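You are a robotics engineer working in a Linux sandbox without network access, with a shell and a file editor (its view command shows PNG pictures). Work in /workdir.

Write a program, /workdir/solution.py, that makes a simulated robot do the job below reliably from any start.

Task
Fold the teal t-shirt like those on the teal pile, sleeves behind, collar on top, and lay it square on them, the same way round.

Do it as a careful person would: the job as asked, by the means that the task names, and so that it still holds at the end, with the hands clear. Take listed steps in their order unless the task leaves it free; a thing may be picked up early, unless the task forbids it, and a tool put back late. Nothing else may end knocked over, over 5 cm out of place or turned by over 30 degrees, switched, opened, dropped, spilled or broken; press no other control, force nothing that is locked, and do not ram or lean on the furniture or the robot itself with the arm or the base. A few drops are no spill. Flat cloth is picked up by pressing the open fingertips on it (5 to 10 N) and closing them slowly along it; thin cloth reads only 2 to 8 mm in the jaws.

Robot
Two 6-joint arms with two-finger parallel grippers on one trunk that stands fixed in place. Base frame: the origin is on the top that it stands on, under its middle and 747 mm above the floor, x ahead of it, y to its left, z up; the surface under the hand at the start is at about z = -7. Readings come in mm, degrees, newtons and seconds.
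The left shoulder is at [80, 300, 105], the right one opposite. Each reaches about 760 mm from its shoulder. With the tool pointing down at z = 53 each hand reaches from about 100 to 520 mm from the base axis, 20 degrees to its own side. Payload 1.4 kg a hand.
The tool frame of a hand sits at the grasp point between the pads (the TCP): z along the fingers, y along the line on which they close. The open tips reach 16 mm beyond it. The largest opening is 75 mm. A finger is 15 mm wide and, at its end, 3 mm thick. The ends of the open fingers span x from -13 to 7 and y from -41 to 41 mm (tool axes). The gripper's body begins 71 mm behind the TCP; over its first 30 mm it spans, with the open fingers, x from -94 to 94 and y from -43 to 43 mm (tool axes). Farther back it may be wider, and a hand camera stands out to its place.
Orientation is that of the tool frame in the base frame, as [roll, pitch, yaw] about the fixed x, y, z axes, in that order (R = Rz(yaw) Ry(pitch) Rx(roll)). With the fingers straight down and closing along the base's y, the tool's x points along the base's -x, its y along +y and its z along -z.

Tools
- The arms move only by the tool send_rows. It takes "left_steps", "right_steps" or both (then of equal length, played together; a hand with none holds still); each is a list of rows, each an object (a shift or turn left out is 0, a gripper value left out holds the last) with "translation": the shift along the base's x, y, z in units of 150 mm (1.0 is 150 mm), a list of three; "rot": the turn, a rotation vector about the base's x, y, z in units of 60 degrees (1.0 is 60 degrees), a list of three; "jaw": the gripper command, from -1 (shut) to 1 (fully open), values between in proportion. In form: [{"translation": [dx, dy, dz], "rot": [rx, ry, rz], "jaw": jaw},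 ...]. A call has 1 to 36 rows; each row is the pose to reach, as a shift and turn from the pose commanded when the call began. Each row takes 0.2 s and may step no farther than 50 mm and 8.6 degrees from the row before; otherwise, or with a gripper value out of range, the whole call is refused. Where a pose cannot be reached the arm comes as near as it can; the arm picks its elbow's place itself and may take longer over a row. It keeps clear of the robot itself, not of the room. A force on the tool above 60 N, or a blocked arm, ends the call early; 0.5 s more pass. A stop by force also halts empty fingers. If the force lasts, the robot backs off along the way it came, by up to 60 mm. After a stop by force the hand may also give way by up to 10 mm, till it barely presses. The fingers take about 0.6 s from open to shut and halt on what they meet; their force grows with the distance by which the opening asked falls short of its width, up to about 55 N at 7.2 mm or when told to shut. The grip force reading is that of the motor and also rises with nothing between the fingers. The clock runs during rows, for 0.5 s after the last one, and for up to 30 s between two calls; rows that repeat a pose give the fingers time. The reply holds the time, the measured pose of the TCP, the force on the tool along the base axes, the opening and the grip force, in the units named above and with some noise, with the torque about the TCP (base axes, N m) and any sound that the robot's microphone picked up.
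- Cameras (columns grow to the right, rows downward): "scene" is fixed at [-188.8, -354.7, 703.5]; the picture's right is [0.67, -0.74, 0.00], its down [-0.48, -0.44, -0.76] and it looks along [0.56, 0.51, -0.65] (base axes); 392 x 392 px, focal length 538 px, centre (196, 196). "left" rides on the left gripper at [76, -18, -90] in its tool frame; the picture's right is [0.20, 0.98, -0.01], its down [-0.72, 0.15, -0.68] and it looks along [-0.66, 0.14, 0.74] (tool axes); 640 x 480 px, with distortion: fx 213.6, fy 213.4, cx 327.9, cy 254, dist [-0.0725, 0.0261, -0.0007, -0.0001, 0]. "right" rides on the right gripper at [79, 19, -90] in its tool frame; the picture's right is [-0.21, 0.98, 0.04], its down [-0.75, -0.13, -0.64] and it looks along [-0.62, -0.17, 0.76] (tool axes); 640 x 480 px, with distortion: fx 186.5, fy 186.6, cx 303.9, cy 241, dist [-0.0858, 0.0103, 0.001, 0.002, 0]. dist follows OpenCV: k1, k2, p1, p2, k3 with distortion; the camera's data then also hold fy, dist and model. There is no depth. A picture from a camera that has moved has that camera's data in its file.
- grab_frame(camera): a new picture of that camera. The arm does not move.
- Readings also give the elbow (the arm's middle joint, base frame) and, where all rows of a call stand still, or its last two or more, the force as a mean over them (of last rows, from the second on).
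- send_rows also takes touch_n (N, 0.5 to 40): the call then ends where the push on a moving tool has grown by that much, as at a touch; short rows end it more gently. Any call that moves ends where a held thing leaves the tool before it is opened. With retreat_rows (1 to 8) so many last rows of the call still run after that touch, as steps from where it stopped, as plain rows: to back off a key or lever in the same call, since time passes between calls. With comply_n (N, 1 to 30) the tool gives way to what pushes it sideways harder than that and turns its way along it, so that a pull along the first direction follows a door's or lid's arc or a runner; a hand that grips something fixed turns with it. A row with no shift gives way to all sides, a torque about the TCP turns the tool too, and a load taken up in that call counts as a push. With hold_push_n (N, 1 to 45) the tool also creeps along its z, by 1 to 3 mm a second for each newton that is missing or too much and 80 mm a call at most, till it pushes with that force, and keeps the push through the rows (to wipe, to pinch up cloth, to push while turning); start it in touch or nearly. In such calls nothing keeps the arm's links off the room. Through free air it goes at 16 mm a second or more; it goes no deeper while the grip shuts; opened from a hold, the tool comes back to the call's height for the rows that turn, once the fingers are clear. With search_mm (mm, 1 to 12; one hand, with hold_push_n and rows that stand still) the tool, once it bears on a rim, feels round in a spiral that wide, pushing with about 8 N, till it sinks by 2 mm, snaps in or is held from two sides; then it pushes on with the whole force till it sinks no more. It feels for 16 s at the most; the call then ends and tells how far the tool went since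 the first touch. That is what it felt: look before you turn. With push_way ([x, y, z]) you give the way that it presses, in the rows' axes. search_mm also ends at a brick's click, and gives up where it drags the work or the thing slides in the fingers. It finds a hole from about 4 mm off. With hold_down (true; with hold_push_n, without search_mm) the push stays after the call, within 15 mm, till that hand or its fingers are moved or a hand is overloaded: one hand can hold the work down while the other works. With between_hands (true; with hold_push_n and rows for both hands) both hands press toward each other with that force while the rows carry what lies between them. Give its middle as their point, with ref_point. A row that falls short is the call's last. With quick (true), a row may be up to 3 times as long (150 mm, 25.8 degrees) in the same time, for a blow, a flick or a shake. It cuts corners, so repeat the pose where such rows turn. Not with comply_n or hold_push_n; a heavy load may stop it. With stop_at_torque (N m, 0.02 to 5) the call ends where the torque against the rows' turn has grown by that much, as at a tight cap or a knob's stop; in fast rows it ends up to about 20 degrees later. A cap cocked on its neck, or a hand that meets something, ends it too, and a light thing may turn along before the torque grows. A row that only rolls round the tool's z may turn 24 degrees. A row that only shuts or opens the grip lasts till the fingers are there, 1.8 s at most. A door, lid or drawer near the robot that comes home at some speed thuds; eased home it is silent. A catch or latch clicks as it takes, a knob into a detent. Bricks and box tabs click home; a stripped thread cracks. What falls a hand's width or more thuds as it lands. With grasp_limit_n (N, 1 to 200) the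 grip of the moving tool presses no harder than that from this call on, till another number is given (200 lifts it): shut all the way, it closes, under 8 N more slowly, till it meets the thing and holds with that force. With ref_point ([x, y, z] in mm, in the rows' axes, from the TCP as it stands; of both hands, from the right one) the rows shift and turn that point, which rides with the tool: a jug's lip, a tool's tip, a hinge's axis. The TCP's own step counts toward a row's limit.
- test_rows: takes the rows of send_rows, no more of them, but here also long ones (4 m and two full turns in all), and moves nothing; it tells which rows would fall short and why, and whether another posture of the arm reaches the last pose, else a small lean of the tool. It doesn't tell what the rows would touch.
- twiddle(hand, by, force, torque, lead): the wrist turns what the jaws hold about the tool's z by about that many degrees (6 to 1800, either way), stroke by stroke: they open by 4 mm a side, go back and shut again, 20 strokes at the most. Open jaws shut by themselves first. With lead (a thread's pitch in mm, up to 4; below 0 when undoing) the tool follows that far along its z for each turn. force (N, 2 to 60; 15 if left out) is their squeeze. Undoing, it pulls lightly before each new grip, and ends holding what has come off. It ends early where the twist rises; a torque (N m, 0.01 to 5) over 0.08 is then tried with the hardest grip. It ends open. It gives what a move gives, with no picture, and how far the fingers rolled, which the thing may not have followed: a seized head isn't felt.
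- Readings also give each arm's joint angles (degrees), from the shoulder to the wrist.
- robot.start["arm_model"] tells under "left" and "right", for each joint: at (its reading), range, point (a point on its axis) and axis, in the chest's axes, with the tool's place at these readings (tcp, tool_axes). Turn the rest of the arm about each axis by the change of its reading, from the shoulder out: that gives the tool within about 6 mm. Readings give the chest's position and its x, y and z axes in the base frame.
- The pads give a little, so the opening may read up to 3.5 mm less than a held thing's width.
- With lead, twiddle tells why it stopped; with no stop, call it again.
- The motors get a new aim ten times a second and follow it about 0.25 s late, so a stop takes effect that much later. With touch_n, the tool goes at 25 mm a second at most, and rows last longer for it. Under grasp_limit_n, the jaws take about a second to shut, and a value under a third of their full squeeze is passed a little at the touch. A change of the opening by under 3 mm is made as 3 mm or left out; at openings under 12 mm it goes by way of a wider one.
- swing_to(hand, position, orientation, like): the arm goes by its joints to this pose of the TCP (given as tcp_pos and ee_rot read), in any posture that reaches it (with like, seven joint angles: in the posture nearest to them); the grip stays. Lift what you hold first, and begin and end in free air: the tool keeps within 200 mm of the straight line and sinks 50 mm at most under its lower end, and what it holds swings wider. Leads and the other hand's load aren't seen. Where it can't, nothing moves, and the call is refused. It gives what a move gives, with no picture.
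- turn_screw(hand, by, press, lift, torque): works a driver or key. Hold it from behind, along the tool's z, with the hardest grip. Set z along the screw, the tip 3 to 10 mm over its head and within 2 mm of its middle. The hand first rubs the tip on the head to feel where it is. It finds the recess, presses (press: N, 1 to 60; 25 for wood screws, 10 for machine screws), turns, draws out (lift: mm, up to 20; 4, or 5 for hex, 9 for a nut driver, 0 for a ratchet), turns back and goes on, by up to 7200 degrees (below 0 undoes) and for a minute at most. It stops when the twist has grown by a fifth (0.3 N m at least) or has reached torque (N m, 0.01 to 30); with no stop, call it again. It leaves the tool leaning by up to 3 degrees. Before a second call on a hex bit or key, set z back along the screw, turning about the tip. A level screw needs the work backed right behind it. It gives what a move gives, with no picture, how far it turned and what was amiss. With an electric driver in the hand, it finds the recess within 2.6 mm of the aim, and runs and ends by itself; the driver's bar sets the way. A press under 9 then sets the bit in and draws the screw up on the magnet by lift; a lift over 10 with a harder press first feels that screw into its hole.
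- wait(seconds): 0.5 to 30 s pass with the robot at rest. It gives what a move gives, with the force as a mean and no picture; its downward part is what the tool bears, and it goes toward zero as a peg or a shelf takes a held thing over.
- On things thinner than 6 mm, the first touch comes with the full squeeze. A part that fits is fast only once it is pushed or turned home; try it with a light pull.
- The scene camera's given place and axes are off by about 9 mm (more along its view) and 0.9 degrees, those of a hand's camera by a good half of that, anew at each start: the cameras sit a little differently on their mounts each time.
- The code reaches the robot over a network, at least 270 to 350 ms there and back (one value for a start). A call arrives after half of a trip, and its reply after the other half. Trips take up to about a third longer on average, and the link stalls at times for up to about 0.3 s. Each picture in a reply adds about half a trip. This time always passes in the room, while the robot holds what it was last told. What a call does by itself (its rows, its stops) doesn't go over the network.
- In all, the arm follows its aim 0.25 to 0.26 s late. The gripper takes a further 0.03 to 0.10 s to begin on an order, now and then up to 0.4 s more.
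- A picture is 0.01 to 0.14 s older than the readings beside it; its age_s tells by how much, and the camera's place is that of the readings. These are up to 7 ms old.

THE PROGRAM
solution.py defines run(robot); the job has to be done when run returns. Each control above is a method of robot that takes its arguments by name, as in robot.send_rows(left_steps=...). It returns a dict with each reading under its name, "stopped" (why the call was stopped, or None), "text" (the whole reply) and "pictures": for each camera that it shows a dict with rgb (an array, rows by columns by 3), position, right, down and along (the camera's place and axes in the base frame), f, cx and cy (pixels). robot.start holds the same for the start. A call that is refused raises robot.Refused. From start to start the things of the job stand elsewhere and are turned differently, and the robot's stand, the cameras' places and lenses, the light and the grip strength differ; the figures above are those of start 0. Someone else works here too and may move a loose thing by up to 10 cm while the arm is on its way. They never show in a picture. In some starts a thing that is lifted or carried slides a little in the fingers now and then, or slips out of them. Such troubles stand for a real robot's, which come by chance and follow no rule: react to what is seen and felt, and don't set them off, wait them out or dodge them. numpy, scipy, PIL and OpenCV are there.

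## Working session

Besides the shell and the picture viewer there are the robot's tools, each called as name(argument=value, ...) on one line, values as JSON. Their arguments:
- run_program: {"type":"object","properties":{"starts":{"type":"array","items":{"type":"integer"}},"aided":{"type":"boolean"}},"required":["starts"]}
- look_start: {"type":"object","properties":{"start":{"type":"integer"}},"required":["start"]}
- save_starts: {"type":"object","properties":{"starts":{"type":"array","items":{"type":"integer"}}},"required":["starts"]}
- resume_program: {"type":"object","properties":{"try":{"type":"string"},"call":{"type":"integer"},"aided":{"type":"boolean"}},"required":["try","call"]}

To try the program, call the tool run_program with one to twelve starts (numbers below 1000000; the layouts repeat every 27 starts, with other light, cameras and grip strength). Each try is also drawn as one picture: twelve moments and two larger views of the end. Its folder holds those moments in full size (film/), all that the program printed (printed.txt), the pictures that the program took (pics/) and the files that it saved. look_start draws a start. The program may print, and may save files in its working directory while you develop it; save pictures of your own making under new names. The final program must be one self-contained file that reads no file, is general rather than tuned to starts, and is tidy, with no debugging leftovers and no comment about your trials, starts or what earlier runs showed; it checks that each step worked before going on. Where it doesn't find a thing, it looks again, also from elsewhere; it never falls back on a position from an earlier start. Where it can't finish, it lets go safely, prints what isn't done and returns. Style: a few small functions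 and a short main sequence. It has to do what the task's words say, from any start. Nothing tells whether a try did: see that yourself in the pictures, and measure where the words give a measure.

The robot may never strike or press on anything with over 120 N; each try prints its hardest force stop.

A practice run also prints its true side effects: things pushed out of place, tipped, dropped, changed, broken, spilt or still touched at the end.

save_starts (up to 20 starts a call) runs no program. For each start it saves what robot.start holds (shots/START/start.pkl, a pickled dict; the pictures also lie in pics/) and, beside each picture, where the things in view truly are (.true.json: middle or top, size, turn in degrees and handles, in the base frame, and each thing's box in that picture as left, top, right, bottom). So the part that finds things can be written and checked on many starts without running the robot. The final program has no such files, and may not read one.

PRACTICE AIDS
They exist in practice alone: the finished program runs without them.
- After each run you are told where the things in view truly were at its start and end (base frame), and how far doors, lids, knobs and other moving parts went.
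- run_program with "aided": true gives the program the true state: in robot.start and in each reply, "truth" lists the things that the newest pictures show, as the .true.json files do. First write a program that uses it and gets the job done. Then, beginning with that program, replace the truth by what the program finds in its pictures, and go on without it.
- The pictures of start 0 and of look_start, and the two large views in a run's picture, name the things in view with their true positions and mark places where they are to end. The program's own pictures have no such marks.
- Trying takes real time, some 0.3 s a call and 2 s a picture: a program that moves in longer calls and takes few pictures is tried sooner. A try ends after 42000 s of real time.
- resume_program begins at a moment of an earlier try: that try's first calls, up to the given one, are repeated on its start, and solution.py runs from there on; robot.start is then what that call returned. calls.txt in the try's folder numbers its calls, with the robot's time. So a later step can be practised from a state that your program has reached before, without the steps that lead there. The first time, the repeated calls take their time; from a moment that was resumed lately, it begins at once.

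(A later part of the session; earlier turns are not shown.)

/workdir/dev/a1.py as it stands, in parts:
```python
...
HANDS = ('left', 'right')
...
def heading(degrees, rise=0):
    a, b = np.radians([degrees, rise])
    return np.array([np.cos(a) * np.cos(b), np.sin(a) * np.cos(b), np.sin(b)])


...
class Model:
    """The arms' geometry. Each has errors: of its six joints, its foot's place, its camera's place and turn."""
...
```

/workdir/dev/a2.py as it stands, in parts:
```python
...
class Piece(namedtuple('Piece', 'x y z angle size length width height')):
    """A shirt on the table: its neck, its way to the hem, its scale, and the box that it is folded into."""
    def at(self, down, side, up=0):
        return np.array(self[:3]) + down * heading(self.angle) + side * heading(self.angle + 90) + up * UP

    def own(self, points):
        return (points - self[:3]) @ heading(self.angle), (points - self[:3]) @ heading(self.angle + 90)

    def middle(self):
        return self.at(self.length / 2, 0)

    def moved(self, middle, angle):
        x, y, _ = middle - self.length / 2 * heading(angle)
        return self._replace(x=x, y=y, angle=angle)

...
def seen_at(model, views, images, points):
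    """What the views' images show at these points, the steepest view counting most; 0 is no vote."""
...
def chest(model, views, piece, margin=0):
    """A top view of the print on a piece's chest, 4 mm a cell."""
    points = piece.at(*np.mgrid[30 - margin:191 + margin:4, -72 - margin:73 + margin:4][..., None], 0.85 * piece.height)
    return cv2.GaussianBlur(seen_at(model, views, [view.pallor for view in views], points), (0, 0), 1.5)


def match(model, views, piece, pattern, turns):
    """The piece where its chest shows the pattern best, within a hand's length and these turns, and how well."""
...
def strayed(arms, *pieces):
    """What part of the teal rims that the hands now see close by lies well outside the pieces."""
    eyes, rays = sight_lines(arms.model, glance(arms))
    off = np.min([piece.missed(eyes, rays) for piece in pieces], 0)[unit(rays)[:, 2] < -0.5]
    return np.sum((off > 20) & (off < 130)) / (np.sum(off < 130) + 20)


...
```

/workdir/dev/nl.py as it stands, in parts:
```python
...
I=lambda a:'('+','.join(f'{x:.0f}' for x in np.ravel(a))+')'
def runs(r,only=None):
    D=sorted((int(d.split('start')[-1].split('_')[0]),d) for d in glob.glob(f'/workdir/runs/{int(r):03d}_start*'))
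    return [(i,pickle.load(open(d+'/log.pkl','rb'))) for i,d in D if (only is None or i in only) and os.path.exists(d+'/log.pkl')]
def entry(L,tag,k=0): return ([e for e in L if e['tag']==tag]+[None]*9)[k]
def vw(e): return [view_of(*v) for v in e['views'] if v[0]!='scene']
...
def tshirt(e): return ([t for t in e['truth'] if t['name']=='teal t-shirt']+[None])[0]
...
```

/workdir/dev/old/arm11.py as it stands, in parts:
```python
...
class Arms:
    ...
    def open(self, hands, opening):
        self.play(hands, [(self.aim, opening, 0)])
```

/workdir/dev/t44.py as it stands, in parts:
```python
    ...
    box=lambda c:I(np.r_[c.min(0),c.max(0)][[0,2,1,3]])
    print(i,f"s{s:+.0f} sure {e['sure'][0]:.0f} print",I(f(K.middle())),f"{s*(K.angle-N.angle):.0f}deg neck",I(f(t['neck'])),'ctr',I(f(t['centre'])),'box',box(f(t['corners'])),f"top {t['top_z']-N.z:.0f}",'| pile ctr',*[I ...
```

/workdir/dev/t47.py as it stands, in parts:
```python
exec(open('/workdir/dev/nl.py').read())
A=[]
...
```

View /workdir/dev/m.png

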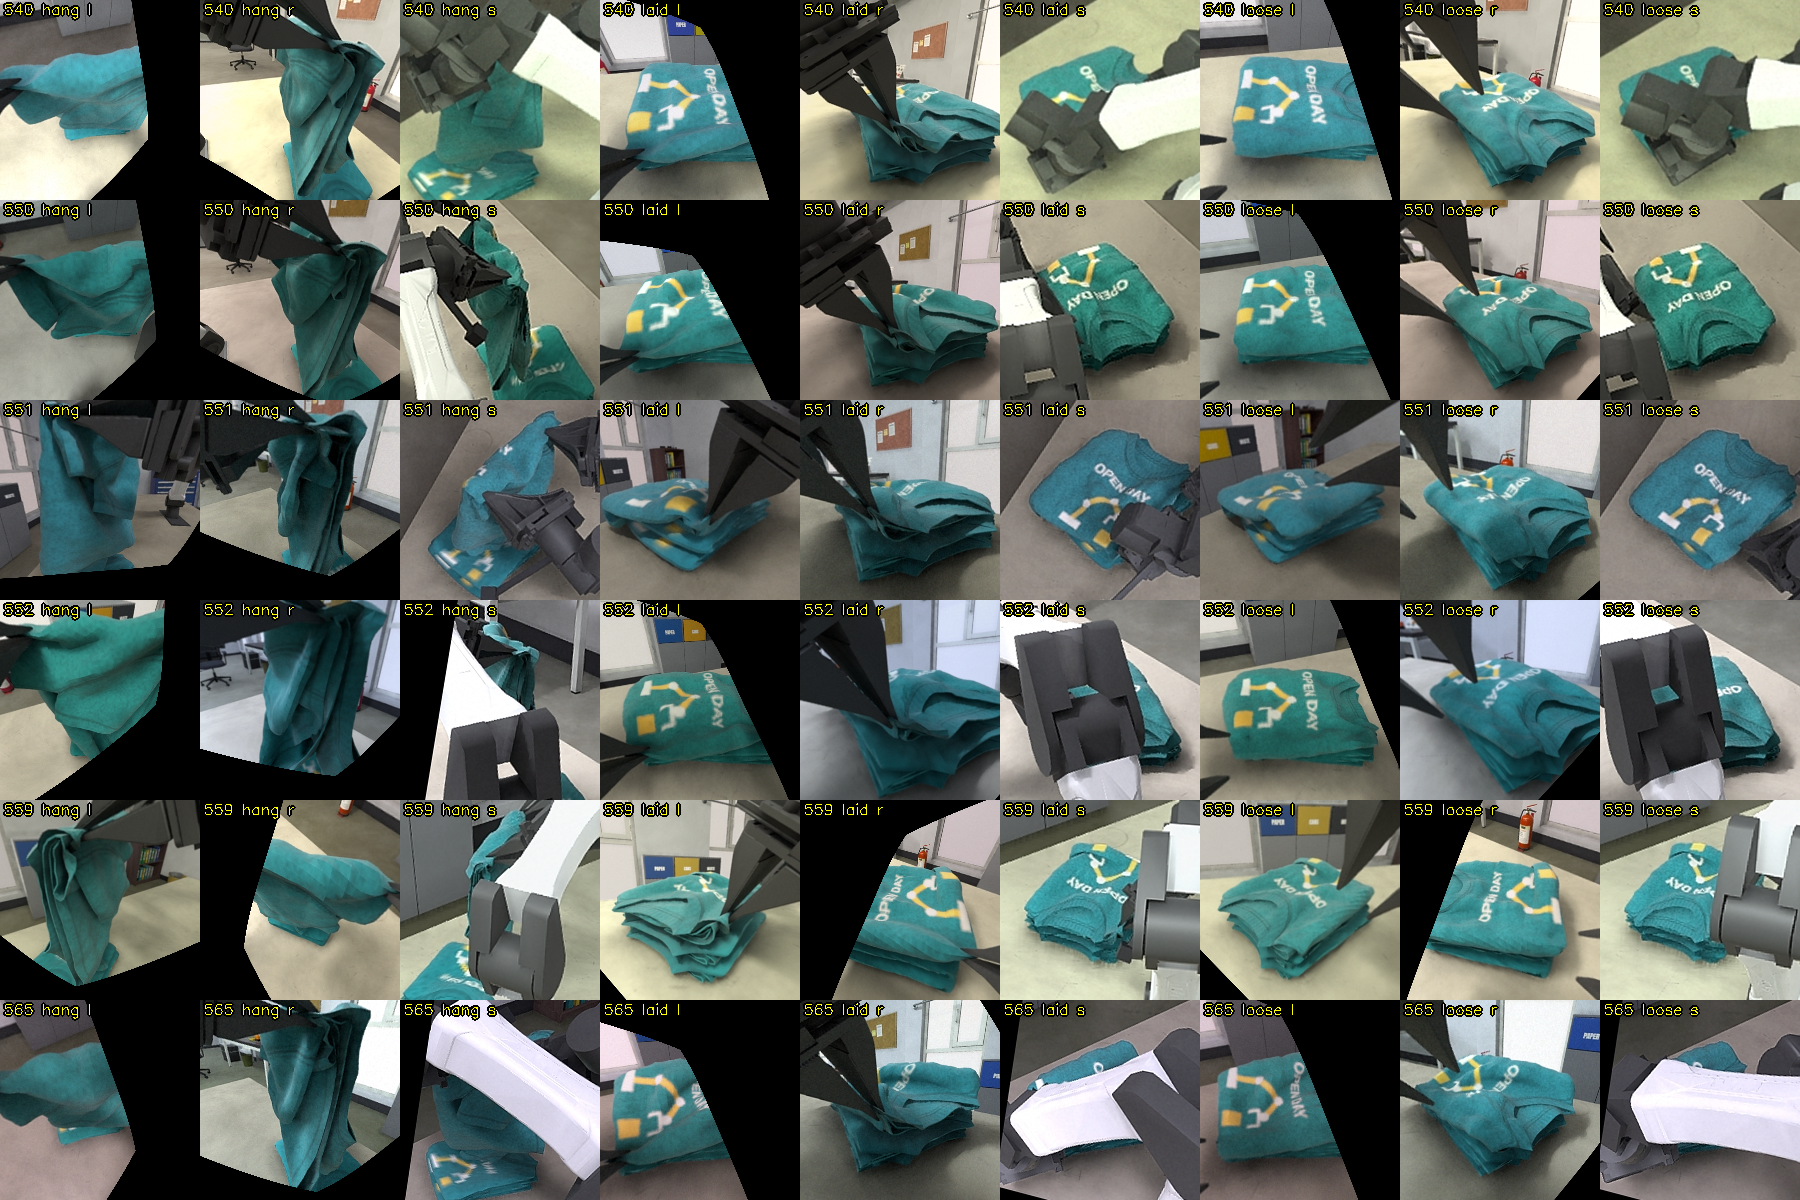

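```bash
cd /workdir/dev; cat > t48.py <<'E'
exec(open('/workdir/dev/nl.py').read())
for i,L in runs(sys.argv[1]):
    p=entry(L,'plan')
    if not p: continue
    M=Model(p['errors']); S=Piece(*p['shirt']); pat_=chest(M,vw(p),S); t=tshirt(p); c=np.array(t['own_corners'][:2]); o=[I(S.own(np.array(t['neck']))),I(S.own(c.mean(0))),f'z{c[:,2].min()-S.z:.0f}']
    for tag in('half','near'):
        e=entry(L,tag); P=Piece(*e[tag]); W=vw(e); o.append('| '+tag)
        for h in HANDS:
            R,sc=match(M,[v for v in W if v.hand==h],P,pat_,[0]); o.append(I([*np.subtract(P.own(R.middle()),(P.length/2,0)),R.angle-P.angle,R.height,100*sc]))
        if tag=='half': o.append('neck'+I(P.own(np.array(tshirt(e)['neck']))))
    e=entry(L,'hang'); N=Piece(*entry(L,'near')['near']); s=int(p['side'][0]); H=Piece(*entry(L,'half')['half'])
    k=lambda e,P:P.own(np.array(tshirt(e)['own_corners'][:2][::s][0]))[0]
    if entry(L,'loose'): o.append(f"skew {k(entry(L,'loose'),N)-k(entry(L,'half'),H):.0f}")
    print(i,*o)
E
export OMP_NUM_THREADS=1; python t48.py 20 > /tmp/a & python t48.py 21 > /tmp/b; wait; cat /tmp/a /tmp/b
```

```text
0 (2,6) (436,5) z1 | half (3,-3,1,7,99) (-2,3,-1,5,99) neck(-3,5) | near (2,0,1,29,96) (-0,0,-0,33,95) skew 25
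1 (2,5) (436,1) z1 | half (-2,-5,-0,5,98) (2,4,-0,6,98) neck(-5,8) | near (-3,-3,-0,36,94) (-1,-3,1,31,94) skew 25
3 (-2,1) (433,-0) z4 | half (-3,-1,0,8,97) (3,0,0,5,99) neck(-5,7) | near (1,0,1,35,97) (-0,-2,-0,32,94) skew -10
4 (1,6) (436,6) z2 | half (-2,-2,2,14,95) (1,-0,0,14,92) neck(-3,2) | near (-1,3,-0,35,95) (2,0,-1,37,94) skew 16
7 (7,2) (441,0) z1 | half (-2,-0,-2,8,97) (1,-2,-1,12,97) neck(3,4) | near (0,-0,0,34,98) (-1,-2,0,37,95) skew -27
8 (8,-1) (442,-4) z-1 | half (-4,-4,-2,0,97) (3,1,-0,2,99) neck(6,3) | near (0,0,-0,35,98) (-0,-0,-0,34,95) skew -1
11 (2,-2) (435,-7) z1 | half (-0,-1,0,10,98) (1,-1,0,12,98) neck(-4,-2) | near (1,-0,0,34,98) (-1,-0,0,33,94)
12 (12,6) (438,-3) z-2 | half (-4,-1,-1,7,97) (4,1,1,8,95) neck(2,1) | near (2,-2,-1,36,97) (-2,3,-0,38,93) skew 9
13 (6,1) (433,-3) z-0 | half (-3,-5,-1,1,97) (6,4,0,-3,98) neck(1,6) | near (-0,-0,-0,35,98) (2,2,-1,32,96) skew 28
19 (3,3) (437,1) z1 | half (1,-3,1,8,99) (-1,1,-0,10,98) neck(-3,5) | near (-1,2,-1,31,97) (-0,-1,2,27,93) skew 28
23 (4,3) (438,-1) z-1 | half (-1,1,-1,12,87) (0,7,-2,3,91) neck(3,16) | near (0,4,-1,33,93) (-0,2,-0,35,93) skew 72
26 (1,0) (435,-3) z2 | half (-3,-2,-1,2,98) (4,-0,0,5,99) neck(-9,9) | near (1,0,0,35,96) (-5,1,1,39,97) skew -0
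540 (2,5) (437,4) z3 | half (-2,-2,0,6,98) (3,1,0,5,99) neck(2,7) | near (-0,-1,-0,32,98) (1,1,-0,32,95) skew 20
542 (4,4) (438,2) z2 | half (-2,1,-1,10,97) (4,-1,0,5,99) neck(2,8) | near (1,2,-1,35,98) (-3,2,-1,36,95) skew 26
544 (3,6) (437,6) z1 | half (-2,-1,-1,10,98) (5,-0,0,6,98) neck(6,6) | near (-0,-3,-0,25,95) (-2,3,-0,35,95) skew 11
546 (11,-1) (446,-5) z-1 | half (-2,-2,-0,8,98) (2,1,0,8,99) neck(7,-2) | near (1,-2,0,29,96) (-3,2,-0,36,97) skew 5
550 (-4,6) (430,6) z2 | half (-3,-1,-1,6,98) (2,-0,0,9,99) neck(-1,13) | near (2,-0,0,35,94) (-3,3,-0,37,97) skew 12
551 (1,-2) (435,-8) z1 | half (1,0,1,16,88) (-0,-3,2,14,98) neck(-4,-4) | near (2,-0,-0,36,97) (-3,-0,0,37,93) skew 57
552 (13,7) (439,-3) z-3 | half (-2,-0,-0,10,98) (2,-0,0,12,97) neck(2,-1) | near (1,-1,-0,38,98) (-5,1,1,40,93) skew 57Traceback (most recent call last):
  File "/workdir/dev/t48.py", line 9, in <module>
    R,sc=match(M,[v for v in W if v.hand==h],P,pat_,[0]); o.append(I([*np.subtract(P.own(R.middle()),(P.length/2,0)),R.angle-P.angle,R.height,100*sc]))
         ~~~~~^^^^^^^^^^^^^^^^^^^^^^^^^^^^^^^^^^^^^^^^^^
  File "<string>", line 417, in match
  File "<string>", line 409, in chest
  File "<string>", line 394, in seen_at
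  File "<string>", line 379, in cameras
  File "<string>", line 99, in chain
IndexError: boolean index did not match indexed array along axis 0; size of axis is 0 but size of corresponding boolean axis is 12
```

```bash
cd /workdir/dev; cp a1.py old/a1_021.py; cp a2.py old/a2_021.py; cp a3.py old/a3_021.py; cp dbg.py old/dbg_021.py
cat > t49.py <<'E'
exec(open('/workdir/dev/nl.py').read())
class A: pass
for i,L in runs(21):
    p=entry(L,'plan')
    if not p: continue
    a=A(); a.model=Model(p['errors']); o=[]
    for k,(P,Q) in enumerate([(p['shirt'],p['pile']),(entry(L,'half')['half'],entry(L,'near')['near'])]):
        W=vw(entry(L,'hover',k)); glance=lambda a:W; P,Q=Piece(*P),Piece(*Q)
        for d in (40,80): o.append(I([100*strayed(a,P.moved(P.middle()+d*heading(P.angle+h),P.angle),Q) for h in (0,90,180,270)]))
        o.append('pile'+I([100*strayed(a,P,Q.moved(Q.middle()+60*heading(Q.angle+h),Q.angle)) for h in (0,90,180,270)])+' |')
    print(i,*o)
E
OMP_NUM_THREADS=1 python t49.py; head -c 600 ../runs/021_start551/calls.txt; ls ../runs/021_start551/pics | tail -4
```

```text
540 (22,14,18,22) (22,20,21,32) pile(0,0,0,0) | (16,5,19,9) (24,11,44,23) pile(6,4,1,9) |
542 (21,12,10,15) (21,18,14,22) pile(3,5,4,0) | (5,0,12,1) (10,0,33,12) pile(3,2,2,9) |
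544 (25,25,11,19) (25,32,16,30) pile(0,0,0,0) | (15,3,17,9) (25,8,38,22) pile(6,3,1,6) |
546 (23,14,18,22) (23,22,21,32) pile(0,0,0,0) | (23,0,1,7) (31,2,6,17) pile(3,0,0,12) |
550 (23,16,18,22) (23,24,22,31) pile(0,0,0,0) | (13,2,12,6) (23,5,31,17) pile(8,3,3,8) |
551 (24,17,15,19) (24,27,21,26) pile(0,1,0,0) | (28,0,3,12) (36,1,9,23) pile(15,1,0,15) |
552 (19,19,15,13) (25,31,21,28) pile(0,0,0,0) | (27,8,17,9) (39,17,38,26) pile(6,2,2,11) |
556 (27,41,8,1) (29,65,10,1) pile(0,0,0,0) | (26,0,9,1) (34,6,22,22) pile(5,3,0,0) |
559 (24,18,15,17) (24,27,19,27) pile(0,4,4,1) | (19,9,15,0) (28,27,41,9) pile(0,5,3,0) |
565 (19,19,12,12) (19,28,15,21) pile(2,2,0,0) | (10,3,15,5) (16,7,38,15) pile(1,3,2,9) |
1 4.3 s send_rows
2 4.7 s grab_frame
3 5.2 s grab_frame
4 11.1 s send_rows
5 11.5 s grab_frame
6 12.0 s grab_frame
7 15.5 s send_rows
8 15.8 s grab_frame
9 16.4 s grab_frame
10 20.3 s send_rows
11 20.6 s grab_frame
12 21.2 s grab_frame
13 25.8 s send_rows
14 26.1 s grab_frame
15 26.7 s grab_frame
16 29.0 s send_rows
17 29.3 s grab_frame
18 29.9 s grab_frame
19 34.1 s send_rows
20 34.5 s grab_frame
21 35.1 s grab_frame
22 37.7 s send_rows
23 38.1 s grab_frame
24 38.6 s grab_frame
25 43.0 s send_rows
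26 43.3 s grab_frame
27 43.9 s grab_frame
28 48.2 s send_rows
29 48.5 s grab_frame
30 49.1 s gra155_left.json
155_left.png
156_right.json
156_right.png
```

```bash
cd /workdir/dev; cat > t49.py <<'E'
exec(open('/workdir/dev/nl.py').read())
def sc(M,W,P,pat_):
    pts=P.at(*np.mgrid[30:191:4,-72:73:4][...,None],.85*P.height); vis=seen_at(M,W,[abs(v.colours) for v in W],pts)
    ok=cv2.erode(vis,np.ones((5,5)))>.5
    c=chest(M,W,P)/np.maximum(vis,.1)
    return (100*np.corrcoef(c[ok],pat_[ok])[0,1] if ok.sum()>30 else -99),100*ok.mean()
for i,L in runs(21):
    p=entry(L,'plan')
    if not p: continue
    M=Model(p['errors']); o=[]; pat_=chest(M,vw(p),Piece(*p['shirt']))
    for k,(P,Q) in enumerate([(p['shirt'],p['pile']),(entry(L,'half')['half'],entry(L,'near')['near'])]):
        W=vw(entry(L,'hover',k)); P,Q=Piece(*P),Piece(*Q)
        o+=[I(sc(M,W,P,pat_)),I([sc(M,W,P.moved(P.middle()+20*heading(P.angle+h),P.angle),pat_)[0] for h in (0,90,180,270)]),'pile'+I(sc(M,W,Q,pat_)),'|']
    print(i,*o,'hang',I(sc(M,vw(entry(L,'hang')),Q,pat_)))
E
OMP_NUM_THREADS=1 python t49.py
```

```text
540 (80,92) (19,23,51,41) pile(-99,0) | (97,92) (18,50,30,46) pile(72,31) | hang (44,85)
542 (84,93) (20,25,45,37) pile(70,17) | (86,89) (23,51,41,40) pile(84,37) | hang (58,97)
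544 (70,81) (17,41,51,33) pile(-99,0) | (97,98) (29,46,31,43) pile(75,17) | hang (29,100)
546 (78,87) (3,37,54,39) pile(-99,0) | (52,100) (42,17,79,23) pile(-17,7) | hang (81,100)
550 (81,91) (19,17,51,43) pile(-99,0) | (97,99) (28,41,31,38) pile(84,49) | hang (34,100)
551 (80,89) (17,20,46,47) pile(-99,0) | (84,89) (30,33,52,32) pile(30,8) | hang (7,54)
552 (70,73) (2,36,43,27) pile(-99,0) | (94,100) (32,44,46,39) pile(62,24) | hang (23,87)
556 (-16,16) (-13,2,12,8) pile(-99,0) | (94,97) (25,33,29,30) pile(74,59) | hang (66,89)
559 (80,87) (25,50,41,38) pile(89,7) | (90,100) (32,32,44,40) pile(58,3) | hang (24,100)
565 (76,89) (11,25,40,39) pile(-99,0) | (93,95) (29,52,36,47) pile(69,32) | hang (28,76)
```

```bash
cd /workdir; grep -h -o -E ".{0,80}left the tool.{0,140}" runs/*/log.txt runs/*/printed.txt | sort | uniq -c | sort -rn | head -5; grep -l "left the tool" runs/*/log.txt | tr '\n' ' '; grep -h -o -E "stopped in row.{0,150}" runs/*/log.txt | sed 's/[0-9.]\+/N/g' | cut -c1-130 | sort | uniq -c | sort -rn | head
```

```text
      1 ath>.Trouble: a move was stopped: stopped in row 4 (right hand): the held thing left the tool; the commanded pose is now the measured one
      1 !!STOP 27.8 stopped in row 4 (right hand): the held thing left the tool; the commanded pose is now the measured one
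runs/015_start1/log.txt      26 stopped in row N (left hand): the arm was blocked (arm near the other arm); the commanded pose is now the measured one left hand o
      5 stopped in row N (right hand): the arm was blocked; the commanded pose is now the measured one
      4 stopped in row N (left hand): the arm was blocked (arm near the other arm); the commanded pose is now the measured one | l [N  N  
      3 stopped in row N (left hand): the arm was blocked (arm near the other arm); the commanded pose is now the measured one | l [ N -N 
      2 stopped in row N (right hand): the held thing left the tool; the commanded pose is now the measured one
      2 stopped in row N (right hand): the force on the tool passed its limit at N N (the readings are from after the stop); the commanded
      2 stopped in row N (right hand): the arm was blocked (hand on the other arm); the commanded pose is now the measured one
      2 stopped in row N (left hand): the arm was blocked (arm near the other arm); the commanded pose is now the measured one | l [N -N  
      1 stopped in row N (right hand): the arm was blocked; the commanded pose is now the measured one left hand out of reach, approached 
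      1 stopped in row N (left hand): the arm was blocked (arm near the other arm); the commanded pose is now the measured one | r [N -N  
```

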